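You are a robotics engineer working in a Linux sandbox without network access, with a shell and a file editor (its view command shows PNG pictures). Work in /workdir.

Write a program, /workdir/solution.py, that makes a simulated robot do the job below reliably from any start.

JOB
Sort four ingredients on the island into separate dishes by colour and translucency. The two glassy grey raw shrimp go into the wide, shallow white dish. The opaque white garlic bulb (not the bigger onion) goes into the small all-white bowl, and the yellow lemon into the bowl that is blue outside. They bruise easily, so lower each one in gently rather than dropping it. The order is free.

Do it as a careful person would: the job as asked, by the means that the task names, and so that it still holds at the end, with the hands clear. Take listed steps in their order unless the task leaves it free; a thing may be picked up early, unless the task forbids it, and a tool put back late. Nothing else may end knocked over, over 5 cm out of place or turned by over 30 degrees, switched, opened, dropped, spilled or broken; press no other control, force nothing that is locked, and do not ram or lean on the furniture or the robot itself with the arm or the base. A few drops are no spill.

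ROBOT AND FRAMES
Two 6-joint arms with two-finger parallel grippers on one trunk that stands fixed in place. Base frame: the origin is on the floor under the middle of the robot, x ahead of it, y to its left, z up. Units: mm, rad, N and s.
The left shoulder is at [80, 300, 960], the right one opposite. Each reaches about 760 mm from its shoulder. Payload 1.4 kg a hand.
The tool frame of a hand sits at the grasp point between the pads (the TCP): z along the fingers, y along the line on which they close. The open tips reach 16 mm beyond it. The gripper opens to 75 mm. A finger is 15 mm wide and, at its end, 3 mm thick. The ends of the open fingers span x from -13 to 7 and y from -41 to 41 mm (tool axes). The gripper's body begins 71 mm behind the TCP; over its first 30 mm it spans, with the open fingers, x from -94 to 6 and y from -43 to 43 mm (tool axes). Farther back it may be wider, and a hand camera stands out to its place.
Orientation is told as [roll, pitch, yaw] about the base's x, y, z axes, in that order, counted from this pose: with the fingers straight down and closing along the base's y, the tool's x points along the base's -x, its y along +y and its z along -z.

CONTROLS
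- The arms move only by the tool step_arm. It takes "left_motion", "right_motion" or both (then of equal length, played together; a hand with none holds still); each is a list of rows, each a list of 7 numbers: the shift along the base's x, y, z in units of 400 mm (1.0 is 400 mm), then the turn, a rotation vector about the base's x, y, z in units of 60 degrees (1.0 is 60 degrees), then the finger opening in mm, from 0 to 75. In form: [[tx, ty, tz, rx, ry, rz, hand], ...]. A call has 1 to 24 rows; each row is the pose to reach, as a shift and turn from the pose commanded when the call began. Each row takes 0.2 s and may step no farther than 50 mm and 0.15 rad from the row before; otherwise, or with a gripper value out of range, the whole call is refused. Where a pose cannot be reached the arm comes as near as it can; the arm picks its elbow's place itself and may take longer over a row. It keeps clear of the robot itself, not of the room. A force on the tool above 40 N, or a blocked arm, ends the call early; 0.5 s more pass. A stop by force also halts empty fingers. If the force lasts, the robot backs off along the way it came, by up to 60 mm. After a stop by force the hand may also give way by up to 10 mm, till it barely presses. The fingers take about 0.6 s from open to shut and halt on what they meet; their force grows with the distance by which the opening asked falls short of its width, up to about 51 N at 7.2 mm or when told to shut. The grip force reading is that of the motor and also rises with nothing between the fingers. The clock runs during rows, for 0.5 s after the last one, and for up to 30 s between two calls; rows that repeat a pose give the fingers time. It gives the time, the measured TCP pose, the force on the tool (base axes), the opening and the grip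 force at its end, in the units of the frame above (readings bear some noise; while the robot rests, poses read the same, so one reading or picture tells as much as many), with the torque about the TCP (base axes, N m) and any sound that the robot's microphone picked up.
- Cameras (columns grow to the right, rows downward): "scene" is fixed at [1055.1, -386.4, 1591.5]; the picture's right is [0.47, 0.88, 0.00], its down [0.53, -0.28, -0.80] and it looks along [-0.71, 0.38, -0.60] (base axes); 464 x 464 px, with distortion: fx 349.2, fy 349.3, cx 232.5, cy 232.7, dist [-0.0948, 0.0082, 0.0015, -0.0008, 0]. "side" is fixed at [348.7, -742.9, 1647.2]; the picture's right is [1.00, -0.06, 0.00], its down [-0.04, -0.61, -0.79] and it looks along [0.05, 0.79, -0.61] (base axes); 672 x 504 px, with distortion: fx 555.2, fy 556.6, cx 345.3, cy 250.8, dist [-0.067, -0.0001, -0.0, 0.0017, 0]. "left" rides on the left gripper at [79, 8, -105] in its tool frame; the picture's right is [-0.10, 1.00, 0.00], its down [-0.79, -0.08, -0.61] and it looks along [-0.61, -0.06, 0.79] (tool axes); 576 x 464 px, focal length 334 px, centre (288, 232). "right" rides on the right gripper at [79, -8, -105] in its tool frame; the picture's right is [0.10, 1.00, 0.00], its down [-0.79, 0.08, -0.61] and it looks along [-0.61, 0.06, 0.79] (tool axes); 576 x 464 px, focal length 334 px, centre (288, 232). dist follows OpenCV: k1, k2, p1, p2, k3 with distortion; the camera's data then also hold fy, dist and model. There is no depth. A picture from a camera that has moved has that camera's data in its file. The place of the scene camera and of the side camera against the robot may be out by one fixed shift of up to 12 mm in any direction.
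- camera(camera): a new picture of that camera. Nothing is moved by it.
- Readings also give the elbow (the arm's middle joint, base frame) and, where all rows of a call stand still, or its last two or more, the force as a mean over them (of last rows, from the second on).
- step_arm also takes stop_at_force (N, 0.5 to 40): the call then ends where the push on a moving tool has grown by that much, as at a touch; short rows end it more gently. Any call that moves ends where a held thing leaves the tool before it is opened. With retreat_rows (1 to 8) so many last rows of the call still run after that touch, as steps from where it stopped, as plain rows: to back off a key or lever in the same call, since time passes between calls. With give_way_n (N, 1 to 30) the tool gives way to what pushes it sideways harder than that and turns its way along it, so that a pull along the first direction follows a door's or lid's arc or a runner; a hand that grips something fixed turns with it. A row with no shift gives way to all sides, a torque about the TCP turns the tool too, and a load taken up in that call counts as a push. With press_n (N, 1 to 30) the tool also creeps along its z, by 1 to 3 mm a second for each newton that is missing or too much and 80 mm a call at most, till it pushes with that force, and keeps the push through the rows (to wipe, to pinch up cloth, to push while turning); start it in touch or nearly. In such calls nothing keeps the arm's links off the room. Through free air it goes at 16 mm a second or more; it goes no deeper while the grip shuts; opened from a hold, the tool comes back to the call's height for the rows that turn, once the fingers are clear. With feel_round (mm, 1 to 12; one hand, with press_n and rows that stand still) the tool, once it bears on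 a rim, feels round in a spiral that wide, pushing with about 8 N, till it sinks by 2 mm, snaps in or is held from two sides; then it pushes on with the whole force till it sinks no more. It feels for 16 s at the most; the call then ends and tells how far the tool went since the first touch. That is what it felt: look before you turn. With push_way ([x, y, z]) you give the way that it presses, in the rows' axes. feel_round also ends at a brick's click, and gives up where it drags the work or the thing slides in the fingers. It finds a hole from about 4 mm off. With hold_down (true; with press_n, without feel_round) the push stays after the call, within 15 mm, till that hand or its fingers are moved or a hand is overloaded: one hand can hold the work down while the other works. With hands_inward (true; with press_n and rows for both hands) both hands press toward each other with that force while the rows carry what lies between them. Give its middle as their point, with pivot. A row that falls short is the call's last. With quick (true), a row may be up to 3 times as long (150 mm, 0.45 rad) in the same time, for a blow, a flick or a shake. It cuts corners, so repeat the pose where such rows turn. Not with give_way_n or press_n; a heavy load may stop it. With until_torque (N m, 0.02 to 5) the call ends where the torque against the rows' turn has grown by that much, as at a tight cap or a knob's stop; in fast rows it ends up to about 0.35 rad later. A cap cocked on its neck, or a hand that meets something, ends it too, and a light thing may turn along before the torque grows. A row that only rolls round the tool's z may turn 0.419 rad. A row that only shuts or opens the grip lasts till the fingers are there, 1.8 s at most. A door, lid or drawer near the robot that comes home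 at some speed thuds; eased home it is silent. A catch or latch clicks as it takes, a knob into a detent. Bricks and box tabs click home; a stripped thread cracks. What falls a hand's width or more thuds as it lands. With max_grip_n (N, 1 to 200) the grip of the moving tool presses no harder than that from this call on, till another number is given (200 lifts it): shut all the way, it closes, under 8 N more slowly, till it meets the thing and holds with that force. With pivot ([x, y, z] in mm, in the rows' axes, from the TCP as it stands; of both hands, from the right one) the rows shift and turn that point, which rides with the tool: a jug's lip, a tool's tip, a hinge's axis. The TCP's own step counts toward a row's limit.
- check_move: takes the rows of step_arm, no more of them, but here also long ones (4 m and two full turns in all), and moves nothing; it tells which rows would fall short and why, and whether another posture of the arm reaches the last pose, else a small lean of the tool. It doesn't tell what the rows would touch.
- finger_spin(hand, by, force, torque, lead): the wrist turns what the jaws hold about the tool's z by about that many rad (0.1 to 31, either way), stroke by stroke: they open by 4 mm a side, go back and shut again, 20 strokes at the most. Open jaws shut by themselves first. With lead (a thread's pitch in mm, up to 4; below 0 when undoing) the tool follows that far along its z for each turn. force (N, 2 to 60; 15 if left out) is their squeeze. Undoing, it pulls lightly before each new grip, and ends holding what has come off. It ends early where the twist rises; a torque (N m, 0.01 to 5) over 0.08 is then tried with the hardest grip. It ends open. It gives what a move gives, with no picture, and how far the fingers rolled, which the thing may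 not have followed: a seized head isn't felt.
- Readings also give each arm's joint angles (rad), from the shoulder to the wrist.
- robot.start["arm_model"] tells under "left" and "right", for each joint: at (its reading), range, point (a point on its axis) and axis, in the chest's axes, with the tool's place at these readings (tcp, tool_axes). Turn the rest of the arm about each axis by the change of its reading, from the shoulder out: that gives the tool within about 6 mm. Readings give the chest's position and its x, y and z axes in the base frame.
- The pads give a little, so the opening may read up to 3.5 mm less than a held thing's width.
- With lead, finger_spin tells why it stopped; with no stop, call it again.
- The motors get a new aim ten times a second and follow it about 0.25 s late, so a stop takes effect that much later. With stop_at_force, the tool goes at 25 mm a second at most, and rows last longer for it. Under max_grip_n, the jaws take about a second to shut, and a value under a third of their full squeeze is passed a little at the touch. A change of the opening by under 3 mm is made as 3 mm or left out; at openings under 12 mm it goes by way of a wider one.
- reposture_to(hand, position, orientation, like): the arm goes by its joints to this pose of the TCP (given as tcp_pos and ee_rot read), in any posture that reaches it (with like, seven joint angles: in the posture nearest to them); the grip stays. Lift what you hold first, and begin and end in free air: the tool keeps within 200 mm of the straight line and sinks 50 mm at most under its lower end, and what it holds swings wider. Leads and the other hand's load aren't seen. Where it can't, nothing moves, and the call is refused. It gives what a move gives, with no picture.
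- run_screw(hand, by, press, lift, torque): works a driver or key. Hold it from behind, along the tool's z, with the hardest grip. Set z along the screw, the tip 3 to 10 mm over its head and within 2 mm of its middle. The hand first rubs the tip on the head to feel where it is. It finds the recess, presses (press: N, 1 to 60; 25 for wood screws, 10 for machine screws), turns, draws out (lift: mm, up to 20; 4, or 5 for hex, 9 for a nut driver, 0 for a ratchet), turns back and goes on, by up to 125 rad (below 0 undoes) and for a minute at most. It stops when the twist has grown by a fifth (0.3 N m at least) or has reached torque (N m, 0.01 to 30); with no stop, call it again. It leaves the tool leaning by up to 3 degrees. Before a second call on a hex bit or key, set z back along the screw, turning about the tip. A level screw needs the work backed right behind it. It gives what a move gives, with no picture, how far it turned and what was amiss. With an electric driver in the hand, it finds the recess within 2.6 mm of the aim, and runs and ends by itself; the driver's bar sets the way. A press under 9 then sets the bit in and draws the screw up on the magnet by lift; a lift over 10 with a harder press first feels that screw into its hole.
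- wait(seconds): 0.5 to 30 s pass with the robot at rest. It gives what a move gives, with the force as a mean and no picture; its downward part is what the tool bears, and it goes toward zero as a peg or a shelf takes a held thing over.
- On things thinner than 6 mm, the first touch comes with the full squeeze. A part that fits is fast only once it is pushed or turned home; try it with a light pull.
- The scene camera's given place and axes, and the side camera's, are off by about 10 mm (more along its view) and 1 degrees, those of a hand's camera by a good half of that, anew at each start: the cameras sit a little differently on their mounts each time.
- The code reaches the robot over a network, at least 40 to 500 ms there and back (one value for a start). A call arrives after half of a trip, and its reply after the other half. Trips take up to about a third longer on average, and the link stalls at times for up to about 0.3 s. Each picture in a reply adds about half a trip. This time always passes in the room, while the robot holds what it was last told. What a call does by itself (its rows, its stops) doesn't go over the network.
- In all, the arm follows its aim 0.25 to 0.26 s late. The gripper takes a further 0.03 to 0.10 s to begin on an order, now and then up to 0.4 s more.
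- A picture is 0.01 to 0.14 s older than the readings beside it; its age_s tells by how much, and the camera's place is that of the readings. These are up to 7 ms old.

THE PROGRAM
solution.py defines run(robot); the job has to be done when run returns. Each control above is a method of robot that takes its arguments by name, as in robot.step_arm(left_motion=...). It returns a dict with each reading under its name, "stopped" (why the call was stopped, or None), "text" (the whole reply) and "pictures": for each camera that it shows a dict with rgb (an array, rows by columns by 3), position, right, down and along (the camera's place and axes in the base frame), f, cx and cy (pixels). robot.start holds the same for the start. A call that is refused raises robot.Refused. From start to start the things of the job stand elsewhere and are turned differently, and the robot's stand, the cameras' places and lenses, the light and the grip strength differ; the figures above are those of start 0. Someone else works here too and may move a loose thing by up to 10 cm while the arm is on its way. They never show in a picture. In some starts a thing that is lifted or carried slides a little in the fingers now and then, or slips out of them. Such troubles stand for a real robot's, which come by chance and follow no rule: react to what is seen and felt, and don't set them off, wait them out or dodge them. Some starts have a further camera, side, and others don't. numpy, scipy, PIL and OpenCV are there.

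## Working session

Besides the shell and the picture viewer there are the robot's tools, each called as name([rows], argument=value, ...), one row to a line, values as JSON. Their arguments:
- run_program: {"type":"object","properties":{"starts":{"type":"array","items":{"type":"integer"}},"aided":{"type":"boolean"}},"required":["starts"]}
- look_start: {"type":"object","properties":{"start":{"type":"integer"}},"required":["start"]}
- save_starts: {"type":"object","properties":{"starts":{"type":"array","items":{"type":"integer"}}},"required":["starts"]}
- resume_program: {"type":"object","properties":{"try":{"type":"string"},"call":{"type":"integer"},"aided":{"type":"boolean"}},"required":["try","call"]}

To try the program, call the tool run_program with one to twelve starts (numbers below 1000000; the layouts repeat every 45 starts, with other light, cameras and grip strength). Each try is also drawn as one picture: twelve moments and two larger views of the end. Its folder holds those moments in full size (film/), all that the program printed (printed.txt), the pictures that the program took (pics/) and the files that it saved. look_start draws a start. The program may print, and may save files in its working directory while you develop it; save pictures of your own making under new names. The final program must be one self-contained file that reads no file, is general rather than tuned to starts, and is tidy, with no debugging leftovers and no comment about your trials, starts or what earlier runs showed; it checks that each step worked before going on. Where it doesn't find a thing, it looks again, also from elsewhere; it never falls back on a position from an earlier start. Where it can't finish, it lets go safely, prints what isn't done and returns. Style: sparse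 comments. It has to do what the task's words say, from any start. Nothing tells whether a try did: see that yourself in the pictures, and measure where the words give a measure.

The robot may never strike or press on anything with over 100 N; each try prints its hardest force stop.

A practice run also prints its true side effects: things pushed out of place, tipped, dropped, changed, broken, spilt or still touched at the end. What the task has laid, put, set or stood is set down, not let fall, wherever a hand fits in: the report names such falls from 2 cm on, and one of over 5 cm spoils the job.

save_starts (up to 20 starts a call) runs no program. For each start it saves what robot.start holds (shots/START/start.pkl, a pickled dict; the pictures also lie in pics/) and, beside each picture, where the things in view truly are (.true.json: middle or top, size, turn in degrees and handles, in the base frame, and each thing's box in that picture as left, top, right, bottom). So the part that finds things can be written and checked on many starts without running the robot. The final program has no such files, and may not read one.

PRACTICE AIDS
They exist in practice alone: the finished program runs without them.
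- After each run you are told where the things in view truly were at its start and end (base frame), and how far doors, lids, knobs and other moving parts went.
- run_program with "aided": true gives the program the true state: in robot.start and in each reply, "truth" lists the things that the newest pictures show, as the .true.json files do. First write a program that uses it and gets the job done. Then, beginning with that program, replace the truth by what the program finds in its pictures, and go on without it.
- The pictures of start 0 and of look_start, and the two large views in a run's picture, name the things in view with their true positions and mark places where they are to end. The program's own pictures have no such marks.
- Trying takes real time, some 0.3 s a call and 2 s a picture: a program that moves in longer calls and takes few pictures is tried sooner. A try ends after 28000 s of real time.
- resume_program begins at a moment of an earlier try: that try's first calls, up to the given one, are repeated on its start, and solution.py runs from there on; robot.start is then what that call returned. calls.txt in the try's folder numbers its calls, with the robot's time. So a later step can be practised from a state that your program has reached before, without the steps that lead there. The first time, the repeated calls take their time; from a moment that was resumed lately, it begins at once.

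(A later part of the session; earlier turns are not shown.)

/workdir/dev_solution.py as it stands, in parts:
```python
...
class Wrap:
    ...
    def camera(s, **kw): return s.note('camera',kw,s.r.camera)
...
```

```bash
cd /workdir; cat runs/027_start109/log.txt | head -120
```

```text
  1   2.7   drive l 10 [ 304.8  298.4 1015.2] miss [ 0.   0.5 -4.8] F [-0.3, -0.1, -1.1] gap 74.9 0.0 
  2   5.3   drive r 10 [ 278.1 -452.  1015.6] miss [ 0.5  1.5 -4.4] F [0.3, 0.2, -2.5] gap 74.9 0.0 
  3   6.9   drive l 5 [ 262.1  340.1 1079.4] miss [ 2.1  0.1 -0.6] F [1.4, 0.8, -1.8] gap 74.9 0.2 
  4   9.0   drive r 7 [ 261.1 -341.2 1080.4] miss [ 1.1 -1.2  0.4] F [-1.3, -2.1, 0.1] gap 74.9 0.0 
  5  10.6   drive l 5 [ 278.1  319.8 1078.7] miss [-1.9 -0.2 -1.3] F [-1.2, -0.4, -2.1] gap 74.9 0.0 
  5  10.6   drive r 5 [ 277.5 -320.2 1078.3] miss [-2.5 -0.2 -1.7] F [-1.6, -0.9, -2.5] gap 74.9 0.0 
  8  13.1   drive l 7 [ 264.8  440.  1084.8] miss [-0.2  0.  -0.2] F [-1.3, -2.1, -3.6] gap 74.9 0.1 
  8  13.1   drive r 7 [ 264.3 -440.9 1084.3] miss [-0.7 -0.9 -0.7] F [-3.1, 5.0, -5.2] gap 74.9 0.1 
 11  16.4   drive l 10 [ 281.1  220.2 1080.4] miss [1.1 0.2 0.4] F [3.1, -0.5, 4.3] gap 74.9 0.1 
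 11  16.4   drive r 10 [ 281.6 -220.7 1080.3] miss [ 1.6 -0.7  0.3] F [2.8, -0.6, 1.0] gap 74.9 0.0 
 14  19.0   drive l 6 [ 287.4  123.6 1078.8] miss [-2.6  3.6 -1.2] F [-0.9, 2.5, -2.3] gap 74.9 0.1 
 14  19.0   drive r 6 [ 287.8 -122.8 1079.3] miss [-2.2 -2.8 -0.7] F [-1.4, -2.5, -4.2] gap 74.9 0.1 
 17  21.9   drive l 6 [ 378.   120.7 1101.1] miss [-2.1  0.7  1.1] F [-3.7, 2.2, -4.6] gap 74.9 0.1 
 17  21.9   drive r 6 [ 378.1 -120.9 1101. ] miss [-1.9 -0.9  1. ] F [-4.8, -1.1, -3.5] gap 74.9 0.1 
 20  24.8   drive l 6 [ 381.   229.5 1098.5] miss [ 1.  -0.5 -1.5] F [3.6, -1.0, 2.5] gap 74.9 0.1 
 20  24.8   drive r 6 [ 381.8 -228.1 1099.9] miss [ 1.8  1.9 -0.1] F [5.8, 3.6, 5.4] gap 74.9 0.1 
 23  27.9   drive l 6 [ 382.4  338.  1104.9] miss [ 2.4 -2.  -5.1] F [0.8, -1.0, -1.3] gap 74.9 0.0 
 23  27.9   drive r 6 [ 381.8 -338.4 1107.7] miss [ 1.8  1.6 -2.3] F [0.5, 0.7, 1.4] gap 74.9 0.0 
 26  30.6   drive l 6 [ 476.3  301.6 1103.4] miss [-3.7  1.6  3.4] F [-2.7, 0.6, -1.4] gap 74.9 0.1 
 26  30.6   drive r 6 [ 476.7 -302.9 1101.2] miss [-3.3 -2.9  1.2] F [-6.7, -0.7, -5.5] gap 74.9 0.1 
 29  33.5   drive l 7 [ 479.4  163.2 1101.1] miss [-0.6  3.2  1.1] F [4.0, -0.9, 4.9] gap 74.9 0.0 
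 29  33.5   drive r 7 [ 479.2 -162.6 1099. ] miss [-0.8 -2.6 -1. ] F [5.6, 2.0, 5.0] gap 74.9 0.1 
 32  37.7   drive l 13 [ 262.9  340.5 1081.6] miss [2.9 0.5 1.6] F [1.5, -0.6, 1.5] gap 74.9 0.0 
 32  37.7   drive r 13 [ 263.2 -339.9 1082.6] miss [3.2 0.1 2.6] F [1.4, -0.1, 2.9] gap 74.9 0.0 
 32  37.7 lemon [([433.0, 466.0], np.float64(0.97))]
 32  37.7 garlic [([506.0, -348.0], np.float64(0.89))]
 32  37.7 shrimp [([507.0, -168.0], np.float64(0.9)), ([472.0, 241.0], np.float64(0.9))]
 32  37.7 vessels {'white bowl': ([646.3, -185.9], 0.89), 'dish': ([529.7, 48.1], 0.83), 'blue bowl': ([714.5, 311.7], 0.75)} jars [[548.0, -428.0], [519.0, -498.0]]
 32  37.7   grip (array([433.6, 465.1, 938.7]), array([-10., -20., 106.]), np.float64(8.3))
 32  37.7 == lemon left [433. 466. 938.]
 33  54.2   drive l 18 [ 424.7  437.7 1040.9] miss [-0.3 -3.2  0.9] F [-0.6, 0.0, 0.4] gap 74.9 0.0 
 34  54.2   spot lemon [([0.9, -1.1, 0.0], 6, 0, np.float64(0.97))]
 34  54.2   grip (array([434.6, 464. , 938.7]), array([-10., -20., 112.]), np.float64(9.4))
 35  56.2   drive l 4 [430.9 449.9 997.4] miss [ 1.5 -2.3  5.2] F [3.4, 0.1, 3.6] gap 74.9 0.0 
 36  57.4   drive l 3 [428.7 451.3 991.9] miss [ 0.2 -2.3  2.8] F [-2.4, -1.0, 0.2] gap 74.9 0.1 
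 36  57.4   crept [-0.8 -0.9 -0.3]
 37  57.4   spot lemon [([0.4, -0.4, 0.0], 1, 1, np.float64(0.97))]
 37  57.4   grip (array([435. , 463.6, 938.7]), array([-10., -20., 113.]), np.float64(9.0))
 38  60.7   drive l 11 [435.6 461.3 947.8] miss [ 0.6 -1.5  5.2] F [-1.4, -0.6, 1.6] gap 74.9 0.0 
 39  62.0   drive l 3 [436.  463.6 942.9] miss [ 1.4 -0.6  5.7] F [0.1, -0.4, 1.4] gap 74.9 0.0 
 40  63.2   drive l 3 [434.9 463.2 940.5] miss [ 0.9 -0.9  5.8] F [-0.6, -0.6, 1.5] gap 74.9 0.0 
 41  64.4   drive l 3 [434.9 463.4 937.9] miss [ 0.9 -1.   4.3] F [-1.0, -1.7, 0.6] gap 74.9 0.0 
 41  64.4   crept [-0.1 -0.2 -0.8]
 42  67.0   drive l 3 [435.3 463.7 937.9] miss [ 1.3 -0.6  4.3] F [-0.6, -0.5, 1.2] gap 54.4 12.0 
 43  69.6   drive l 10 [428.  452.5 981.4] miss [ -2.1   0.8 -10.8] F [-0.9, 0.7, -3.1] gap 54.4 11.8 
 44  74.1   drive l 19 [ 632.4  306.4 1048.2] miss [-5.2  4.  -3.8] F [3.4, 0.5, 2.0] gap 54.4 11.9 
 45  74.1   slide 2.0
 45  74.1   rim [-4.3 -2.3] 0.77
 45  74.1   release [725.9 309.6 954.2] [16.   0.2 45.2] [  0. -57.   1.] 11.5
 46  76.9   drive l 7 [ 714.1  308.3 1019.3] miss [-5.8 -1.2 -8.8] F [-8.4, 0.1, -3.9] gap 54.4 11.4 
 47  78.2   drive l 3 [ 718.4  308.4 1025. ] miss [-4.6 -1.8 -8.3] F [-2.2, -0.4, -0.8] gap 54.4 11.8 
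 47  78.2   crept [-1.5 -1.1 -3.2]
 48  78.2   slide 2.0
 49  82.4   drive l 16 [720.7 308.5 955.7] miss [-5.1 -1.1 -2.5] F [-2.1, -0.3, 0.3] gap 54.4 10.9 
 50  83.8   drive l 3 [723.9 309.  951.1] miss [-5.  -1.2 -6.2] F [3.3, 0.3, 0.6] gap 54.4 11.3 
 51  85.0   drive l 3 [725.  308.8 951.6] miss [-5.  -1.7 -7.6] F [4.3, -0.2, 0.3] gap 54.4 11.3 
 52  86.2   drive l 3 [725.3 309.2 951.6] miss [-5.2 -1.8 -9.2] F [-4.5, -0.6, -2.1] gap 54.4 11.7 
 53  87.4   drive l 3 [727.3 309.5 950.2] miss [ -3.5  -1.7 -12.1] F [-0.5, -0.6, 0.2] gap 54.4 11.4 
 54  88.6   drive l 3 [727.2 309.6 950.4] miss [ -2.7  -1.6 -14.3] F [2.6, -0.6, -1.2] gap 54.4 11.0 
 55  89.8   drive l 3 [727.2 309.9 950.4] miss [ -1.9  -1.3 -16.5] F [1.4, -0.2, -2.7] gap 54.4 11.5 
 55  89.8   crept [ 1.3  0.4 -3.7]
 56  91.3   drive l 3 [727.9 309.9 956. ] miss [ -1.2  -1.3 -10.9] F [-0.2, -1.0, -1.9] gap 63.4 0.0 
 57  93.7   drive l 9 [ 720.9  309.1 1015.1] miss [  1.   -0.4 -13. ] F [2.3, -0.3, -0.9] gap 63.4 0.0 
 58  95.1   drive l 4 [ 708.2  308.2 1034.6] miss [ 0.2 -0.7 -5.4] F [-4.0, -0.2, -1.5] gap 63.4 0.1 
 59  97.8   drive l 10 [ 523.6  300.7 1105.7] miss [ 4.1  1.8 -4.3] F [-1.4, 0.3, -2.4] gap 74.9 0.0 
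 60  97.8   spot lemon [([25.0, -0.1, 0.0], 0, 0, np.float64(0.96))]
 60  97.8   left lemon [752. 310. 946.]
 60  97.8   grip (array([ 503.8, -346.1,  931.4]), array([ -0., -30., -45.]), np.float64(5.8))
 60  97.8 == garlic right [ 506. -348.  931.]
 61 101.5   drive l 12 [ 263.4  340.5 1081.9] miss [3.4 0.5 1.9] F [2.6, -1.5, 3.4] gap 74.9 0.1 
 62 104.4   drive r 11 [ 471.  -306.9 1040.6] miss [-4.1 -0.5  0.6] F [-5.1, -2.2, -4.6] gap 74.9 0.2 
 63 104.4   spot shrimp []
 63 104.4   spot garlic [([0.3, 1.5, 0.0], 0, 1, np.float64(0.86))]
 63 104.4   grip (array([ 504.1, -344.7,  931.4]), array([ -0., -30., -45.]), np.float64(5.8))
 64 106.5   drive r 5 [ 495.  -335.   987.8] miss [0.5 0.2 6.2] F [0.7, 0.4, 2.6] gap 74.9 0.1 
 65 107.7   drive r 3 [ 494.7 -335.3  982.9] miss [ 0.4 -0.   5.1] F [-0.9, 0.9, 2.1] gap 74.9 0.1 
 65 107.7   crept [ 0.1 -0.2  1.4]
 66 107.7   spot shrimp []
 66 107.7   spot garlic [([-0.5, -0.0, 0.0], 0, 0, np.float64(0.82))]
 66 107.7   grip (array([ 503.6, -344.7,  931.4]), array([ -0., -30., -45.]), np.float64(5.8))
 67 111.3   drive r 11 [ 503.9 -342.5  941.3] miss [0.8 1.5 6. ] F [1.1, 1.5, 1.2] gap 74.9 0.1 
 68 112.5   drive r 3 [ 503.7 -344.6  935.1] miss [0.9 0.6 5.8] F [-1.0, 1.9, 0.0] gap 74.9 0.0 
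 69 113.7   drive r 3 [ 503.3 -344.8  932.6] miss [0.5 0.5 5.5] F [0.1, -0.1, 1.2] gap 74.9 0.1 
 70 114.9   drive r 3 [ 503.7 -344.9  932.6] miss [0.8 0.3 6.3] F [-0.4, 0.8, 1.9] gap 74.9 0.2 
 71 116.1   drive r 3 [ 504.1 -344.8  932. ] miss [1.3 0.3 6.4] F [0.3, 0.6, 1.6] gap 74.9 0.1 
 71 116.1   crept [ 0.6 -0.1  0.7]
 72 118.8   drive r 3 [ 503.2 -344.5  927.6] miss [0.3 0.6 2. ] F [1.5, 0.6, 0.8] gap 54.4 12.4 
 73 121.6   drive r 10 [ 493.9 -337.1  975.9] miss [-0.2 -1.9 -5.7] F [-2.9, -0.4, -2.8] gap 54.4 13.0 
 74 124.8   drive r 13 [ 599.1 -189.7 1050.8] miss [-2.6 -3.  -1.2] F [-1.4, -0.8, 0.2] gap 54.4 13.1 
 75 124.8   slide 2.0
 75 124.8   rim [0.4 0. ] 0.79
 75 124.8   release [ 652.3 -184.8  940.7] [ 7.9  1.5 34.7] [  0. -42.  11.] 6.0
 76 127.3   drive r 5 [ 643.9 -184.2 1014. ] miss [-2.6  1.8 -0.7] F [7.6, 2.1, 2.9] gap 54.4 12.8 
 76 127.3   crept [-2.6  1.8 -0.7]
 77 127.3   slide 0.0
 78 131.4   drive r 15 [ 649.5 -183.8  946.6] miss [-2.7  0.7  2.2] F [-6.0, -0.4, -2.3] gap 54.4 12.4 
 79 132.8   drive r 3 [ 650.5 -183.8  943.3] miss [-3.4  1.1  2.7] F [-12.0, -2.1, -2.3] gap 54.4 12.7 
 80 134.0   drive r 3 [ 651.4 -184.1  940.3] miss [-3.6  1.1  1.5] F [-5.9, -0.4, -1.9] gap 54.4 12.6 
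 80 134.0   crept [-1.   0.3 -0.1]
 81 135.4   drive r 3 [ 651.8 -184.   940.6] miss [-3.1  1.3  1.8] F [-7.3, -2.1, -2.0] gap 63.4 0.0 
 82 138.0   drive r 10 [ 646.9 -184.8 1005.1] miss [ 0.5  0.8 -9.2] F [8.3, 1.6, 1.7] gap 63.4 0.0 
 83 139.5   drive r 4 [ 637.6 -186.8 1033.4] miss [ 0.5 -0.1 -6.6] F [-1.1, 0.0, -1.5] gap 63.4 0.1 
 84 141.9   drive r 9 [ 483.8 -209.4 1106. ] miss [ 4.3  0.5 -4. ] F [3.2, 1.0, 1.8] gap 74.9 0.1 
 85 141.9   spot garlic [([4.6, 2.6, 0.0], -57, 0, np.float64(0.73))]
 85 141.9   left garlic [ 658. -181.  939.]
 85 141.9   grip (array([ 511.4, -180.2,  925.8]), array([  0., -40.,  64.]), np.float64(9.0))
 85 141.9 == shrimp right [ 507. -168.  916.]
 86 145.5   drive r 11 [ 455.1 -262.2 1037.6] miss [ 2.4 -0.  -2.4] F [3.8, 0.0, 2.8] gap 74.9 0.0 
 87 145.5   spot shrimp [([-0.1, -3.8, 0.0], 5, 1, np.float64(0.86))]
 87 145.5   grip (array([ 512.4, -183.5,  925.8]), array([ -0., -40.,  69.]), np.float64(10.1))
 88 148.2   drive r 7 [ 511.  -196.5  961.7] miss [ 2.5 -2.7  5.9] F [-6.9, -0.8, -1.0] gap 47.9 0.1 
 89 149.5   drive r 3 [ 509.7 -192.8  957.5] miss [ 2.6 -0.7  5.2] F [1.2, -0.4, 2.2] gap 36.0 0.1 
 89 149.5   crept [1.1 0.9 1.7]
 90 149.5   spot shrimp [([-0.2, -1.1, 0.0], -1, 0, np.float64(0.77))]
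 90 149.5   grip (array([ 511.9, -184.8,  925.8]), array([ -0., -40.,  68.]), np.float64(9.5))
 91 152.2   drive r 7 [ 511.8 -186.7  935.9] miss [ 0.3 -0.7  6.3] F [2.7, -1.2, 1.3] gap 36.0 0.0 
 92 153.4   drive r 3 [ 513.1 -185.4  931.5] miss [ 1.6 -0.6  7.8] F [-0.9, -0.8, 1.9] gap 36.0 0.1 
 93 154.7   drive r 3 [ 512.7 -185.8  927.4] miss [ 2.  -1.3  7.2] F [2.6, -0.7, 2.1] gap 36.0 0.0 
 94 155.9   drive r 3 [ 511.1 -184.9  924.5] miss [ 0.9 -1.   5.3] F [-0.5, -0.5, 1.2] gap 36.0 0.2 
 94 155.9   crept [-0.8 -0.1 -1.3]
```

```bash
cd /workdir; sed -n 120,200p runs/027_start109/log.txt; echo; cat runs/026_start109/calls.txt | sed -n 80,260p | cut -c1-200
```

```text
 94 155.9   crept [-0.8 -0.1 -1.3]
 95 158.1   drive r 3 [ 510.6 -184.7  924.5] miss [ 0.4 -0.8  5.3] F [-2.0, -0.8, 0.1] gap 20.9 9.7 
 96 160.1   drive r 7 [ 506.2 -193.8  946.8] miss [-1.5  1.1 -9. ] F [0.0, 0.9, -2.0] gap 20.5 8.9 
 97 163.8   drive r 15 [ 465.2    8.4 1030. ] miss [ 0.7 -1.1  3. ] F [-0.6, -1.7, -1.0] gap 21.2 5.4 
 98 163.8   slide 0.0
 98 163.8   rim [ 1.9 -1.8] 0.7
 98 163.8   release [529.8  -6.5 933.5] [  0.  -40.   15.5] [ -0. -40.  36.] 2.9
 99 166.5   drive r 6 [524.2  -8.8 980.1] miss [-0.5  0.9 -6.4] F [2.9, 2.9, 1.3] gap 21.2 4.9 
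 99 166.5   crept [-0.5  0.9 -6.4]
100 166.5   slide 0.0
101 169.9   drive r 11 [528.7  -5.6 942.4] miss [-0.9  1.   5.2] F [0.1, 1.0, 0.9] gap 21.2 4.9 
102 171.1   drive r 3 [529.1  -6.  938.6] miss [-1.   1.2  6.8] F [0.4, 0.8, 1.5] gap 21.2 5.2 
103 172.3   drive r 3 [529.5  -5.4 935.8] miss [-0.8  2.1  7.2] F [-0.8, -0.3, 1.0] gap 21.2 4.7 
104 173.5   drive r 3 [529.2  -6.2 933.2] miss [-1.2  2.   6.1] F [0.0, 0.5, 1.4] gap 21.2 5.2 
104 173.5   crept [-0.4  0.3 -0.1]
105 174.9   drive r 3 [529.3  -6.2 932.7] miss [-1.1  2.   5.6] F [-3.3, -0.7, 0.1] gap 33.1 0.1 
106 177.1   drive r 8 [524.4  -9.8 975.4] miss [ -0.1  -0.1 -10.9] F [-0.7, -0.4, -2.8] gap 33.1 0.0 
107 179.0   drive r 6 [ 517.   -15.1 1042.4] miss [-0.8 -0.3  2.4] F [-1.0, -2.2, -2.4] gap 33.1 0.1 
108 181.2   drive r 8 [ 397.4  -73.1 1107.8] miss [ 4.4  0.8 -2.2] F [5.1, 2.4, 3.3] gap 74.9 0.2 
109 181.2   spot shrimp [([3.0, -2.1, 0.0], 3, 0, np.float64(0.92))]
109 181.2   left shrimp [534.   5. 922.]
109 181.2   grip (array([465.2, 233.3, 926. ]), array([  0., -10., -21.]), np.float64(6.3))
109 181.2 == shrimp left [472. 241. 916.]
110 186.1   drive r 15 [ 262.7 -340.5 1080.5] miss [ 2.7 -0.5  0.5] F [2.3, 1.9, 3.7] gap 74.9 0.1 
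111 188.9   drive l 11 [ 440.1  241.5 1041.5] miss [-2.8  1.3  1.5] F [-3.0, 1.5, -0.8] gap 74.9 0.1 
112 188.9   spot shrimp [([1.6, -0.3, 0.0], -1, 0, np.float64(0.92))]
112 188.9   grip (array([466.6, 233.1, 926. ]), array([  0., -10., -22.]), np.float64(6.5))
113 191.9   drive l 5 [464.6 235.3 963.2] miss [0.6 1.2 5.4] F [1.3, 0.7, 0.3] gap 50.8 0.1 
114 193.2   drive l 3 [464.2 235.9 958.1] miss [0.6 2.4 3.5] F [-6.8, 2.3, -1.6] gap 36.0 0.0 
114 193.2   crept [0.2 1.8 0.2]
115 193.2   spot shrimp [([0.1, 0.4, 0.0], 1, 0, np.float64(0.91))]
115 193.2   grip (array([466.8, 233.4, 926. ]), array([  0., -10., -21.]), np.float64(6.4))
116 196.5   drive l 7 [467.2 234.  936. ] miss [0.5 0.4 6.1] F [0.4, -0.2, 1.5] gap 36.0 0.0 
117 197.7   drive l 3 [467.4 233.7 929.9] miss [1.  0.5 6. ] F [1.7, 0.0, 1.2] gap 36.0 0.1 
118 198.9   drive l 3 [466.5 233.5 926.5] miss [0.5 0.4 4.9] F [0.8, 0.5, 0.6] gap 36.0 0.1 
118 198.9   crept [-0.3  0.1  0.6]
119 201.4   drive l 3 [466.3 233.  926.2] miss [ 0.3 -0.1  4.6] F [-0.9, 1.6, 0.4] gap 18.0 5.1 
120 203.4   drive l 7 [463.7 234.4 952.1] miss [-0.5  0.  -5.7] F [-2.0, 0.0, -3.2] gap 18.0 5.2 
121 206.4   drive l 12 [ 464.9   75.4 1019.5] miss [ 0.   2.2 -7.5] F [0.6, 0.8, -1.4] gap 18.0 4.9 
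122 206.4   slide 0.0
122 206.4   rim [-3.1  2.8] 0.54
122 206.4   release [499.4  83.3 936.2] [-20.  40.  17.] [  0. -16. -28.] 3.0
123 209.1   drive l 5 [493.2  85.4 993.1] miss [-0.8 -0.6  3.8] F [-4.3, 1.2, -1.6] gap 18.0 5.7 
124 210.3   drive l 3 [493.   86.2 990.4] miss [-1.5 -0.1  3.5] F [-4.1, 1.9, -1.1] gap 18.0 4.6 
124 210.3   crept [-1.   0.2  1.2]
125 210.3   slide 1.0
126 213.9   drive l 11 [498.6  82.5 946.4] miss [-0.6 -0.7  6.2] F [-1.1, 0.9, 0.9] gap 18.0 4.9 
127 215.1   drive l 3 [499.8  82.2 941. ] miss [ 0.3 -1.4  6.7] F [-0.4, 0.1, 1.4] gap 18.0 5.1 
128 216.3   drive l 3 [499.   83.1 936.2] miss [-0.3 -1.1  4.8] F [0.6, 0.0, 1.4] gap 18.0 4.8 
128 216.3   crept [-0.4 -0.1 -0. ]
129 217.7   drive l 3 [498.8  83.3 936. ] miss [-0.5 -0.9  4.6] F [2.0, -0.4, 2.3] gap 29.9 0.0 
130 219.9   drive l 8 [494.3  84.9 982.3] miss [ 0.3 -0.9 -7. ] F [2.9, -1.8, 0.2] gap 29.9 0.1 
131 221.6   drive l 5 [ 491.4   86.6 1035. ] miss [ 1.1 -0.5 -5. ] F [1.7, -0.8, 0.9] gap 29.9 0.0 
132 223.8   drive l 8 [ 362.3  148.2 1109.8] miss [ 2.8 -2.  -0.2] F [3.4, -1.7, 2.2] gap 74.9 0.0 
133 223.8   spot shrimp [([-2.5, 0.7, 0.0], 14, 0, np.float64(0.93))]
133 223.8   left shrimp [506.  90. 922.]
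134 227.8   drive l 11 [ 262.4  339.7 1080.5] miss [ 2.4 -0.3  0.5] F [2.5, -0.4, 2.2] gap 74.9 0.1 

80 141.3 s step_arm
81 141.4 s camera
82 145.1 s step_arm
83 145.2 s camera
84 148.2 s step_arm
85 149.9 s step_arm
86 150.0 s camera
87 153.0 s step_arm
88 154.3 s step_arm
89 155.5 s step_arm
90 156.7 s step_arm
91 158.9 s step_arm
92 161.0 s step_arm
93 163.5 s step_arm
94 165.2 s step_arm
95 166.7 s step_arm
96 168.5 s step_arm
97 170.8 s step_arm
98 170.9 s camera
99 174.9 s step_arm
100 177.8 s step_arm
101 177.9 s camera
102 180.9 s step_arm
103 181.0 s camera
104 184.5 s step_arm
105 185.7 s step_arm
106 186.9 s step_arm
107 188.1 s step_arm
108 190.6 s step_arm
109 192.6 s step_arm
110 195.7 s step_arm
111 195.8 s camera
112 198.3 s step_arm
113 199.5 s step_arm
114 199.6 s camera
115 203.1 s step_arm
116 204.4 s step_arm
117 205.8 s step_arm
118 208.0 s step_arm
119 209.7 s step_arm
120 211.9 s step_arm
121 212.1 s camera
122 216.4 s step_arm
123 219.2 s step_arm
124 219.3 s camera
125 222.3 s step_arm
126 222.4 s camera
127 225.4 s step_arm
128 226.6 s step_arm
129 227.9 s step_arm
130 230.3 s step_arm
131 232.3 s step_arm
132 233.9 s step_arm
133 235.1 s step_arm
134 236.5 s step_arm
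135 238.1 s step_arm
136 240.4 s step_arm
137 240.6 s camera
138 243.7 s step_arm
139 243.8 s camera
140 246.9 s step_arm
141 247.0 s camera
142 250.1 s step_arm
143 251.3 s step_arm
144 252.5 s step_arm
145 253.7 s step_arm
146 254.9 s step_arm
147 257.5 s step_arm
148 259.6 s step_arm
149 262.2 s step_arm
150 262.3 s camera
151 265.2 s step_arm
152 266.4 s step_arm
153 266.6 s camera
154 269.9 s step_arm
155 271.2 s step_arm
156 272.4 s step_arm
157 273.8 s step_arm
158 276.0 s step_arm
159 277.8 s step_arm
160 280.1 s step_arm
161 280.3 s camera
162 285.1 s step_arm
```

```bash
cd /workdir; cat src/p5_job.py
```

```text
# ---------------------------------------------------------------- the job

# Poses of the left hand from which the counter is searched: x, y, z, yaw, pitch. The right hand mirrors them.
SURVEY = np.array([(280, 320, 1080, 20, 20), (265, 440, 1085, 25, 20), (280, 220, 1080, -5, 20),
                   (290, 120, 1080, -15, 20), (380, 120, 1100, -15, 24), (380, 230, 1100, 0, 22),
                   (380, 340, 1110, 25, 24), (480, 300, 1100, 10, 30), (480, 160, 1100, -15, 30)], float)
# How each further search differs from the first.
SURVEY_CHANGES = ((0, 0, 0, 0, 0), (0, 0, 20, 10, 0), (0, 0, 80, 25, 10), (40, 0, 50, 5, 20), (-40, 0, 50, 15, 0))
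# Further looks at one place: the hand's swivel, and how far short of the place it aims.
VANTAGES = ((0.0, 30.0), (0.5, 90.0), (-0.5, -40.0))
PARKED = (260.0, 340.0, 1080.0, 0.0, 22.0)
HOVER, OVERLOOK = 1040.0, 1110.0
MOST_TRIES = 8


class Sorter:
    def __init__(self, robot):
        self.robot, self.atlas = robot, Atlas()
        self.arms = [Arm(robot.start, hand, self.atlas) for hand in HANDS]
        self.vessels, self.jars, self.loose, self.placed = {}, [], [], []
        self.failures = dict.fromkeys(RECIPES, 0)

    # ---- moving

    def drive(self, routes, step=30.0, **options):
        """Takes each arm through its postures; returns why that ended early, if it did."""
        paths = {}
        for arm, stops in routes.items():
            stops = [arm.sent] + [np.clip(stop, arm.chain.low, arm.chain.high) for stop in stops]
            path = np.vstack([arm.sent] + [arm.path(a, b, step) for a, b in zip(stops, stops[1:])])
            paths[arm] = np.vstack([path[1:-1], path[-2] + np.outer((0.65, 0.9, 1), path[-1] - path[-2])])
        count = max(len(path) for path in paths.values())
        for first in range(0, count, 24):
            rows = np.arange(first, min(first + 24, count))
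            parts = {arm: path[np.minimum(rows, len(path) - 1)] for arm, path in paths.items()}
            motions = {arm.hand + "_motion": arm.rows(part) for arm, part in parts.items()}
            try:
                reply = self.robot.step_arm(**motions, **options)
            except self.robot.Refused as refusal:
                return f"a move was refused: {refusal}"
            trouble = reply["stopped"] or next((key for key in reply if "out of reach" in key), None)
            for arm in self.arms:
                arm.read(reply)
            for arm, part in parts.items():
                arm.sent = arm.q if trouble else part[-1]
                log('  drive', arm.hand[0], len(part), arm.pose[0].round(1), 'miss', (arm.pose[0] - arm.forward(part[-1])[0]).round(1), 'F', reply[arm.hand + '_ft_force'], 'gap', arm.gap, reply[arm.hand + '_grasp_force'], trouble or '')  #DBG
            if trouble:
                return trouble
        return None

    def move(self, arm, stops, step=30.0, **options):
        trouble = self.drive({arm: stops}, step, **options)
        if trouble:
            raise Setback(trouble)
        if arm.held is not None and not arm.holds_load():
            raise Setback(f"the {arm.held.kind} slipped out")

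    def travel(self, arm, goal):
        self.move(arm, plan_route(arm, goal, self.obstacles()), 30.0 if arm.held is None else 20.0)

    def creep(self, arm, goal, within):
        """Closes the last millimetres by the readings, since the soft joints stop short or overshoot."""
        slack = np.clip(arm.trail + 4, 10, 18)
        for _ in range(6):
            miss = arm.pose[0] - arm.forward(goal)[0]
            if miss[2] > 0 and arm.trail > slack:
                # The hand rests on something: ease off.
                self.move(arm, [(arm.q + arm.sent) / 2])
                break
            if np.linalg.norm(miss[:2]) < within + 0.5 and -2 * within < miss[2] < within:
                break
            gain = min(0.6, 6 / np.linalg.norm(miss))
            self.move(arm, [goal + np.clip(arm.sent - goal + gain * (goal - arm.q), -0.06, 0.06)])
        log('  crept', (arm.pose[0] - arm.forward(goal)[0]).round(1))  #DBG

    def descend(self, arm, target, within=1.2):
        way = np.linalg.norm(arm.forward(target.before)[0] - target.pos)
        self.move(arm, [target.q + (target.before - target.q) * share for share in (0.8, 4 / way)], 6.0)
        self.creep(arm, target.q, within)
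        if np.linalg.norm(arm.pose[0] - target.pos) > 9:
            raise Setback("the hand did not get down to its place")

    def set_fingers(self, arm, opening, **options):
        arm.opening = opening
        self.move(arm, [arm.sent], **options)

    def open_hand(self, arm, opening):
        arm.held, arm.opening = None, min(opening, 75.0)
        self.drive({arm: [arm.sent]})

    def posture_for(self, arm, x, y, z, yaw, pitch):
        side = HANDS[arm.hand]
        goal = arm.reach(np.array([x, side * y, z]), attitude(side * np.radians(yaw), np.radians(pitch)))
        return arm.q if goal is None else goal

    def rise(self, arm, height):
        """Backs the hand out upward from wherever it is."""
        tcp, rot = arm.pose
        if tcp[2] < height - 12:
            clear = tcp + 25 * (way_out(rot) if tcp[2] > COUNTER else UP)
            stops = [arm.reach(clear, rot), arm.reach(at_height(clear[:2], max(height, clear[2])), rot)]
            self.drive({arm: [stop for stop in stops if stop is not None] or [arm.q]}, 20.0)

    def park(self, arm):
        goal = self.posture_for(arm, *PARKED)
        for _ in range(2):
            if np.linalg.norm(arm.pose[0] - arm.forward(goal)[0]) > 30:
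                if self.drive({arm: plan_route(arm, goal, self.obstacles())}):
                    self.rise(arm, arm.pose[0][2] + 50)

    def face(self, arm, point, height, pitch, swivel=0.0, short=0.0):
        """Moves to where the camera shows the point; tells whether there is such a pose."""
        bearing = arm.bearing(point)
        # Close to the shoulder the hand has to look down more steeply, from lower.
        for short, height, pitch in np.linspace((short, height, pitch), (-30, min(height, HOVER), -0.1), 5):
            goal = arm.aim(point - np.r_[short * heading(bearing), 0], height, attitude(bearing + swivel, pitch))
            if goal is not None and arm.forward(goal)[0][0] > 170:
                self.travel(arm, goal)
                return True
        return False

    # ---- looking

    def obstacles(self, skip=None):
        return [*self.vessels.values(), *(t for t in self.jars + self.loose + self.placed if t is not skip)]

    def missing(self, kind):
        return RECIPES[kind].count - sum(thing.kind == kind for thing in self.placed)

    def at_home(self, thing):
        vessel = self.vessels.get(RECIPES[thing.kind].vessel)
        return vessel is not None and vessel.holds(thing)

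    def shoot(self, arm):
        view = arm.view(self.robot.camera(camera=arm.hand)["pictures"][arm.hand])
        self.atlas.add(view)
        return view

    def look(self, arm):
        view = self.shoot(arm)
        if view.matched == 0 and arm.held is None:
            # The picture does not tie in with the counter: lift the hand a little, come back and take another.
            log('NOTE picture unmatched')  #DBG
            self.drive({arm: [arm.sent - (0, 0.02, 0.02, 0, 0, 0), arm.sent]})
            view = self.shoot(arm)
        return arm.sight(view)

    def sweep(self, change):
        """Pictures of the whole counter; the first ones also calibrate the arms."""
        first = not self.atlas.views
        views = {arm: [] for arm in self.arms}
        for pose in SURVEY + change:
            self.drive({arm: [self.posture_for(arm, *pose)] for arm in self.arms})
            for arm in self.arms:
                views[arm].append(self.shoot(arm))
        self.drive({arm: [self.posture_for(arm, *PARKED)] for arm in self.arms})
        if first:
            self.atlas.relink()
            for arm in self.arms:
                arm.calibrate_tips(views[arm])
        return [arm.sight(view) for arm in self.arms for view in views[arm]]

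    def survey(self, change):
        sights = self.sweep(change)
        self.vessels.update(find_vessels(sights))
        vessels = list(self.vessels.values())
        self.jars = [lid for lid in find_things(sights, "jar lid", vessels) if lid.score > 0.72]
        self.loose = []
        for kind in RECIPES:
            if self.missing(kind):
                found = find_things(sights, kind, vessels)
                log(kind, [(t.pos[:2].round().tolist(), round(t.score, 2)) for t in found])  #DBG
                found = [thing for thing in found if self.is_new(thing)]
                for thing in found[:self.missing(kind)]:
                    self.enter(thing)
        log('vessels', {k: (v.xy.round(1).tolist(), round(v.score, 2)) for k, v in self.vessels.items()}, 'jars', [j.pos[:2].round().tolist() for j in self.jars])  #DBG

    def is_new(self, seen, skip=None):
        known = (thing for thing in self.loose + self.placed if thing is not skip)
        return all(np.linalg.norm((seen.pos - thing.pos)[:2]) > (20 if thing.kind == seen.kind else 30)
                   for thing in known)

    def enter(self, thing):
        (self.placed if self.at_home(thing) else self.loose).append(thing)

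    def forget(self, thing):
        self.loose = [other for other in self.loose if other is not thing]

    def spot(self, sight, thing, reach):
        """The thing as the picture shows it, at or near its last place."""
        box = thing.pos[:2] + np.array([[-reach], [reach]])
        found = [seen for seen in find_things([sight], thing.kind, list(self.vessels.values()), box)
                 if self.is_new(seen, thing)]
        log('  spot', thing.kind, [((t.pos - thing.pos).round(1).tolist(), round(np.degrees(wrapped(t.yaw - thing.yaw))), int(t.rot[2, 2]), round(t.score, 2)) for t in found])  #DBG
        return max(found, key=lambda seen: seen.score - np.linalg.norm(seen.pos - thing.pos) / 800, default=None)

    def search(self, arm, thing, reach):
        """Looks for the thing from above its last place, and from both sides."""
        self.rise(arm, HOVER)
        for swivel, short in VANTAGES:
            if self.face(arm, thing.pos, OVERLOOK, 0.4, swivel, short):
                seen = self.spot(self.look(arm), thing, reach)
                if seen is not None:
                    return seen
        return None

    def follow(self, arm, thing):
        """Updates the places of the thing and its neighbours from a new picture."""
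        sight = self.look(arm)
        for other in self.loose:
            if other is not thing and np.linalg.norm(other.pos - thing.pos) < 200 and other.kind != thing.kind:
                seen = self.spot(sight, other, 110.0)
                if seen is not None:
                    other.pos, other.rot = seen.pos, seen.rot
        seen = self.spot(sight, thing, 130.0) or self.search(arm, thing, 150.0)
        if seen is None:
            self.forget(thing)
            raise Setback(f"the {thing.kind} is not where it was")
        thing.pos, thing.rot = seen.pos, seen.rot

    def look_past_load(self, arm):
        """A picture with the held thing masked out, and whether that has slid down in the fingers."""
        sight = self.look(arm)
        tcp, rot = arm.pose_in(sight)
        down = rot[:, 1] * rot[2, 1] - UP
        slide = measure_slide(sight, arm.load_at(tcp, rot), down)
        log('  slide', slide)  #DBG
        if slide > 4:
            log('NOTE slide', arm.held.kind, slide)  #DBG
            arm.held.pos = arm.held.pos + (slide - 2) * down @ rot
        sight.free = sight.free & ~grow(fill_hull(sight, arm.load_at(tcp, rot).skin()), 12)
        return sight, slide > 4

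    def locate_vessel(self, arm, vessel):
        """Finds the dish anew with the load in hand; returns how far it is from its last place."""
        others = [other for other in self.vessels.values() if other is not vessel]
        for (swivel, short), height in zip(((0.0, 1.6 * (vessel.radius - 72)), *VANTAGES), (75, 130, 130, 130)):
            if not self.face(arm, at_height(vessel.xy, vessel.top), vessel.top + height, 0.5, swivel, short):
                continue
            sight, _ = self.look_past_load(arm)
            for rim in find_rims([sight], vessel.kind, vessel.xy + np.array([[-130.0], [130.0]]), 0.4):
                if all(rim.apart_from(other) for other in others):
                    shift = rim.xy - vessel.xy
                    log('  rim', shift.round(1), round(rim.score, 2))  #DBG
                    for thing in self.placed:
                        if vessel.holds(thing):
                            thing.pos = thing.pos + np.r_[shift, 0]
                    vessel.xy = rim.xy
                    return np.linalg.norm(shift)
            log('NOTE rim not found', swivel, height)  #DBG
        raise Setback("a dish is not where it was")

    # ---- handling

    def vessel_for(self, thing):
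        return self.vessels[RECIPES[thing.kind].vessel]

    def grip_for(self, arm, thing, earlier=None):
        grip = plan_grip(arm, thing, self.vessel_for(thing), self.obstacles(thing), earlier)
        log('  grip', grip and (grip.pos.round(1), np.degrees(Rotation.from_matrix(grip.rot @ DOWN).as_euler('xyz')).round(), round(grip.cost, 1)))  #DBG
        return grip

    def handiest(self, thing):
        """The arms, the handier one for the thing first, and whether each reaches its dish."""
        vessel = self.vessel_for(thing)
        beyond = {arm: arm.distance(vessel.xy) - vessel.radius for arm in self.arms}
        arms = sorted(self.arms, key=lambda arm: max(arm.distance(thing.pos) + 50, beyond[arm]))
        return [(arm, beyond[arm] < 670) for arm in arms]

    def find_grip(self, thing):
        grips = ((arm, self.grip_for(arm, thing)) for arm, reaches in self.handiest(thing) if reaches)
        return next((option for option in grips if option[1] is not None), None)

    def find_push(self, thing):
        strokes = ((arm, plan_push(arm, thing, self.obstacles(thing))) for arm, _ in self.handiest(thing))
        return next((option for option in strokes if option[1] is not None), None)

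    def close_in(self, arm, thing, grip):
        """Brings the hand to just before the grip, looking anew until the thing lies as planned."""
        goal = arm.aim(thing.pos, HOVER, grip.rot)
        if goal is None:
            self.face(arm, thing.pos, HOVER, 0.4)
        else:
            self.travel(arm, goal)
        for looks in range(6):
            last = thing.pos
            self.follow(arm, thing)
            grip = self.grip_for(arm, thing, grip)
            if grip is None:
                raise Setback(f"there is no room to grip the {thing.kind}")
            (tcp, rot), aim = arm.pose, arm.forward(grip.before)[0]
            if np.linalg.norm(tcp - aim) < 10 and angle_between(rot, grip.rot) < 0.2:
                return grip
            arm.opening = RECIPES[thing.kind].opening
            self.travel(arm, grip.before)
            self.creep(arm, grip.before, 3.5)
            if looks > 1 and np.linalg.norm(thing.pos - last) < 4:
                return grip
        raise Setback(f"the {thing.kind} does not stay in place")

    def pick(self, arm, thing, grip):
        recipe = RECIPES[thing.kind]
        self.descend(arm, grip)
        self.set_fingers(arm, recipe.widths[0] - 0.8, max_grip_n=recipe.force)
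        if not recipe.widths[0] < arm.gap < recipe.widths[1]:
            raise Setback(f"the fingers missed the {thing.kind}")
        tcp, rot = arm.pose
        centring = ((grip.spot - tcp) @ rot[:, 1]) * rot[:, 1]
        arm.held = Thing(thing.kind, (thing.pos - centring - tcp) @ rot, rot.T @ thing.rot)
        self.forget(thing)
        self.move(arm, [grip.before], 8.0)

    def hover_over_vessel(self, arm, grip):
        """Carries the load to above its place in the dish, checking that neither has shifted."""
        vessel = self.vessel_for(arm.held)
        self.locate_vessel(arm, vessel)
        confirmed = False
        for _ in range(5):
            release = plan_release(arm, vessel, self.obstacles(), np.arccos(-grip.rot[2, 2]))
            if release is None:
                raise Setback(f"the {RECIPES[arm.held.kind].vessel} is out of reach")
            log('  release', release.pos.round(1), (release.spot - np.r_[vessel.xy, COUNTER]).round(1), np.degrees(Rotation.from_matrix(release.rot @ DOWN).as_euler('xyz')).round(), round(release.cost, 1))  #DBG
            self.travel(arm, release.before)
            self.creep(arm, release.before, 3.5)
            sight, slid = self.look_past_load(arm)
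            if not (confirmed or rim_in_place(sight, vessel)):
                log('NOTE rim not in place')  #DBG
                confirmed = self.locate_vessel(arm, vessel) < 12
            elif not slid:
                return release
        raise Setback(f"the {arm.held.kind} could not be brought over its dish")

    def set_down(self, arm, target):
        """Lowers the load, lets go and backs off; returns where it was left."""
        try:
            self.descend(arm, target, 2.5 if arm.held.kind == "shrimp" else 1.2)
        except Setback:
            log('NOTE trouble at set-down', (arm.pose[0] - target.pos).round())  #DBG
            if np.linalg.norm(arm.pose[0] - target.pos) > 12:
                raise
        thing = arm.load_at(*arm.pose)
        self.open_hand(arm, arm.release_opening())
        self.drive({arm: [target.before]}, 10.0)
        return thing

    def transfer(self, arm, thing, grip):
        """Takes the thing to its dish, or else back to where it lay; returns where it was left."""
        try:
            grip = self.close_in(arm, thing, grip)
            self.pick(arm, thing, grip)
        finally:
            thing.tried.append(grip.rot)
        for _ in range(2):
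            try:
                return self.set_down(arm, self.hover_over_vessel(arm, grip))
            except Setback as setback:  #DBG
                log('SETBACK carry', setback)  #DBG
                self.drive({arm: [arm.sent]})  #DBG
                if not arm.holds_load():  #DBG
                    raise  #DBG
                self.rise(arm, HOVER)  #DBG
            except Setback:
                self.drive({arm: [arm.sent]})
                if not arm.holds_load():
                    raise
                self.rise(arm, HOVER)
        self.travel(arm, grip.before)
        return self.set_down(arm, grip)

    def push(self, arm, thing, stroke):
        """Slides the thing out of a tight spot; returns where it was left."""
        self.face(arm, stroke[0].spot, HOVER, 0.4)
        self.follow(arm, thing)
        stroke = None if self.find_grip(thing) else plan_push(arm, thing, self.obstacles(thing))
        if stroke is None:
            return None
        start, end = stroke
        log('NOTE push', thing.kind, thing.pos.round(), (end.spot - thing.pos).round(), np.degrees(Rotation.from_matrix(start.rot @ DOWN).as_euler('xyz')).round(), round(start.cost))  #DBG
        self.set_fingers(arm, SHUT)
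        self.travel(arm, start.before)
        self.creep(arm, start.before, 3.0)
        self.descend(arm, start)
        self.move(arm, [end.q + arm.sent - start.q, end.before], 5.0)
        self.forget(thing)
        return Thing(thing.kind, end.spot, thing.rot)

    def let_go(self, arm):
        """Frees the hand after a setback; a thing that it still holds is lowered first."""
        if arm.holds_load():
            tcp, rot = arm.pose
            skin = arm.load_at(tcp, rot).skin()
            drop = min(point[2] - support(point[:2], self.vessels.values()) for point in skin)
            low = arm.reach(tcp - drop * UP, rot)
            self.drive({arm: [arm.q if low is None else low]}, 5.0, stop_at_force=15.0)
        self.open_hand(arm, arm.gap + 15)

    def check(self, arm, left):
        """Looks where the thing has come to rest."""
        left.pos[2] = support(left.pos[:2], self.vessels.values()) + SHAPES[left.kind].rise
        try:
            seen = self.search(arm, left, 220.0)
        except Setback:
            seen = None
        if seen is not None:
            self.enter(seen)
        log('NOTE left unseen' if seen is None else '  left' if self.at_home(seen) else 'NOTE left outside', left.kind, seen and seen.pos.round())  #DBG

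    def attempt(self, step, thing, arm, plan):
        """One try at a step, after which the hand is free and the thing's place is known again."""
        log('==', thing.kind, arm.hand, thing.pos.round())  #DBG
        for other in self.arms:
            if other is not arm:
                self.park(other)
        try:
            left = step(arm, thing, plan)
        except Setback as setback:  #DBG
            log('SETBACK', setback)  #DBG
            left = None if arm.held is None else arm.load_at(*arm.pose)  #DBG
            self.let_go(arm)  #DBG
        except Setback:
            left = None if arm.held is None else arm.load_at(*arm.pose)
            self.let_go(arm)
        self.rise(arm, HOVER)
        arm.opening = 75.0
        if left is not None:
            self.check(arm, left)

    def next_step(self):
        """A step, its thing, the arm and the plan; things are pushed only once none can be gripped."""
        ready = [thing for thing in sorted(self.loose, key=lambda thing: self.failures[thing.kind])
                 if RECIPES[thing.kind].vessel in self.vessels and self.failures[thing.kind] < MOST_TRIES]
        for step, find in ((self.transfer, self.find_grip), (self.push, self.find_push)):
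            for thing in ready:
                if (option := find(thing)) is not None:
                    return step, thing, *option
        if ready: log('NOTE no plan', [(t.kind, t.pos.round()) for t in ready])  #DBG
        return None

    def work(self):
        for arm in self.arms:
            self.rise(arm, 1020.0)
        for change in SURVEY_CHANGES:
            for arm in self.arms:
                self.park(arm)
            self.survey(change)
            while (chosen := self.next_step()) is not None:
                step, thing, arm, plan = chosen
                missing = self.missing(thing.kind)
                self.attempt(step, thing, arm, plan)
                if self.missing(thing.kind) == missing:
                    self.failures[thing.kind] += 1
                    self.loose.sort(key=lambda other: other is thing)
            if not any(self.missing(kind) and self.failures[kind] < MOST_TRIES for kind in RECIPES):
                break
        for arm in self.arms:
            self.park(arm)


def run(robot):
    sorter = Sorter(robot)
    robot.sorter = sorter  #DBG
    sorter.work()
    for kind, recipe in RECIPES.items():
        if sorter.missing(kind):
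            print(f"Not done: {sorter.missing(kind)} {kind} not seen in the {recipe.vessel}.")
```

```bash
cd /workdir; cat > solution.py <<'E'
def run(robot):
    s = robot.start
    print({k: s[k] for k in s if k.startswith('right_') and 'joint' not in k and 'elbow' not in k}, s.get('stopped'))
    robot.camera(camera='right')
E
sed -n 78,125p runs/026_start102/calls.txt | tr '\n' ';'; ls runs/026_start109 runs/026_start109/pics | head -60
```

```text
78 135.3 s step_arm;79 138.3 s step_arm;80 139.8 s step_arm;81 142.1 s step_arm;82 142.2 s camera;83 145.1 s step_arm;84 145.2 s camera;85 148.0 s step_arm;86 149.8 s step_arm;87 149.9 s camera;88 153.1 s step_arm;89 154.3 s step_arm;90 155.6 s step_arm;91 158.0 s step_arm;92 159.4 s step_arm;93 161.9 s step_arm;94 165.6 s step_arm;95 168.8 s step_arm;96 169.0 s camera;97 172.1 s step_arm;98 172.2 s camera;99 175.3 s step_arm;100 176.5 s step_arm;101 177.8 s step_arm;102 180.0 s step_arm;103 182.2 s step_arm;104 185.5 s step_arm;105 185.6 s camera;106 188.6 s step_arm;107 188.7 s camera;108 192.2 s step_arm;109 193.4 s step_arm;110 194.8 s step_arm;111 196.6 s step_arm;112 198.9 s step_arm;113 200.8 s step_arm;114 203.1 s step_arm;115 203.2 s camera;116 207.1 s step_arm;117 210.6 s step_arm;118 210.7 s camera;119 214.0 s step_arm;120 215.3 s step_arm;121 215.4 s camera;122 219.2 s step_arm;123 219.3 s camera;124 221.9 s step_arm;125 222.1 s camera;runs/026_start109:
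calls.txt
film
film.png
pics
printed.txt
solution.py

runs/026_start109/pics:
000_left.json
000_left.png
000_right.json
000_right.png
000_scene.json
000_scene.png
000_side.json
000_side.png
008_left.json
008_left.png
009_right.json
009_right.png
011_left.json
011_left.png
012_right.json
012_right.png
015_left.json
015_left.png
016_right.json
016_right.png
018_left.json
018_left.png
019_right.json
019_right.png
022_left.json
022_left.png
023_right.json
023_right.png
025_left.json
025_left.png
026_right.json
026_right.png
029_left.json
029_left.png
030_right.json
030_right.png
032_left.json
032_left.png
033_right.json
033_right.png
036_left.json
036_left.png
037_right.json
037_right.png
041_left.json
041_left.png
044_left.json
044_left.png
054_left.json
054_left.png
059_left.json
```

resume_program(try="026_start109", call=92)

```text
start 109: the program ran to its end; ended at 161 s after 1 calls; force stops 0; side effects: shrimp is still touched; picture: runs/028_start109/film.png
truly, at the start (base frame, mm): garlic bulb middle [501.0, -350.0, 936.0], turned 43.0 degrees; cereal bowl middle [637.0, -186.0, 944.0], turned -110.0 degrees; lemon middle [426.0, 466.0, 938.0], turned 112.0 degrees; cereal bowl middle [703.0, 313.0, 944.0], turned -72.0 degrees; peeled shrimp middle [498.0, -168.0, 916.0], turned -84.0 degrees; shrimp dish middle [520.0, 50.0, 932.0], turned 180.0 degrees; peeled shrimp middle [464.0, 241.0, 916.0], turned -177.0 degrees; paprika jar middle [510.0, -500.0, 960.0], turned 90.0 degrees; lid middle [510.0, -500.0, 1004.0], turned 90.0 degrees; oregano jar middle [540.0, -430.0, 960.0], turned 90.0 degrees; salt shaker middle [530.0, -570.0, 954.0], turned 90.0 degrees; lid middle [540.0, -430.0, 1004.0], turned 90.0 degrees; pepper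 mill middle [480.0, -650.0, 1000.0], turned 90.0 degrees; hot sauce bottle middle [500.0, -750.0, 1001.0], turned 90.0 degrees; lid middle [500.0, -750.0, 1087.0], turned 90.0 degrees
truly, at the end (base frame, mm): garlic bulb middle [652.0, -181.0, 947.0], turned 96.0 degrees; cereal bowl middle [637.0, -186.0, 944.0], turned -109.0 degrees; lemon middle [723.0, 310.0, 950.0], turned 8.0 degrees; cereal bowl middle [703.0, 313.0, 944.0], turned -72.0 degrees; peeled shrimp middle [495.0, -175.0, 936.0], turned -81.0 degrees; shrimp dish middle [520.0, 50.0, 932.0], turned 180.0 degrees; peeled shrimp middle [464.0, 241.0, 916.0], turned -177.0 degrees; oregano jar middle [540.0, -430.0, 960.0], turned 90.0 degrees; lid middle [540.0, -430.0, 1004.0], turned 90.0 degrees; paprika jar middle [510.0, -500.0, 960.0], turned 90.0 degrees; lid middle [510.0, -500.0, 1004.0], turned 90.0 degrees; salt shaker middle [530.0, -570.0, 954.0], turned 90.0 degrees; glass lid middle [765.0, -520.0, 949.0], turned 115.0 degrees
truly, parts that move: kitchen timer's dial turns from 0 (shut) to 355 (open) degrees: 0 at the start, 0 to 0 on the way, 0 at the end
{'right_tcp_pos': [496.1, -191.7, 943.7], 'right_ee_rot': [0.087, -0.651, 1.105], 'right_ft_force': [0.7, 0.4, -1.6], 'right_wrist_torque': [0.0, 0.01, -0.06], 'right_finger_gap': 20.9, 'right_grasp_force': 7.0} None
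```

resume_program(try="026_start109", call=93)

```text
start 109: the program ran to its end; ended at 164 s after 1 calls; force stops 0; side effects: none; picture: runs/029_start109/film.png
truly, at the start (base frame, mm): garlic bulb middle [501.0, -350.0, 936.0], turned 43.0 degrees; cereal bowl middle [637.0, -186.0, 944.0], turned -110.0 degrees; lemon middle [426.0, 466.0, 938.0], turned 112.0 degrees; cereal bowl middle [703.0, 313.0, 944.0], turned -72.0 degrees; peeled shrimp middle [498.0, -168.0, 916.0], turned -84.0 degrees; shrimp dish middle [520.0, 50.0, 932.0], turned 180.0 degrees; peeled shrimp middle [464.0, 241.0, 916.0], turned -177.0 degrees; paprika jar middle [510.0, -500.0, 960.0], turned 90.0 degrees; lid middle [510.0, -500.0, 1004.0], turned 90.0 degrees; oregano jar middle [540.0, -430.0, 960.0], turned 90.0 degrees; salt shaker middle [530.0, -570.0, 954.0], turned 90.0 degrees; lid middle [540.0, -430.0, 1004.0], turned 90.0 degrees; pepper mill middle [480.0, -650.0, 1000.0], turned 90.0 degrees; hot sauce bottle middle [500.0, -750.0, 1001.0], turned 90.0 degrees; lid middle [500.0, -750.0, 1087.0], turned 90.0 degrees
truly, at the end (base frame, mm): garlic bulb middle [652.0, -181.0, 947.0], turned 96.0 degrees; cereal bowl middle [637.0, -186.0, 944.0], turned -109.0 degrees; lemon middle [723.0, 310.0, 950.0], turned 8.0 degrees; cereal bowl middle [703.0, 313.0, 944.0], turned -72.0 degrees; peeled shrimp middle [516.0, -116.0, 916.0], turned -108.0 degrees; shrimp dish middle [520.0, 50.0, 932.0], turned 180.0 degrees; peeled shrimp middle [464.0, 241.0, 916.0], turned -177.0 degrees; lid middle [540.0, -430.0, 1004.0], turned 90.0 degrees; oregano jar middle [540.0, -430.0, 960.0], turned 90.0 degrees; lid middle [510.0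, -500.0, 1004.0], turned 90.0 degrees; paprika jar middle [510.0, -500.0, 960.0], turned 90.0 degrees
{'right_tcp_pos': [488.3, -86.6, 992.9], 'right_ee_rot': [0.063, -0.51, 0.854], 'right_ft_force': [-1.2, -1.3, -0.8], 'right_wrist_torque': [-0.01, 0.02, 0.01], 'right_finger_gap': 15.8, 'right_grasp_force': 0.1} stopped in row 8 (right hand): the held thing left the tool; the commanded pose is now the measured one
```

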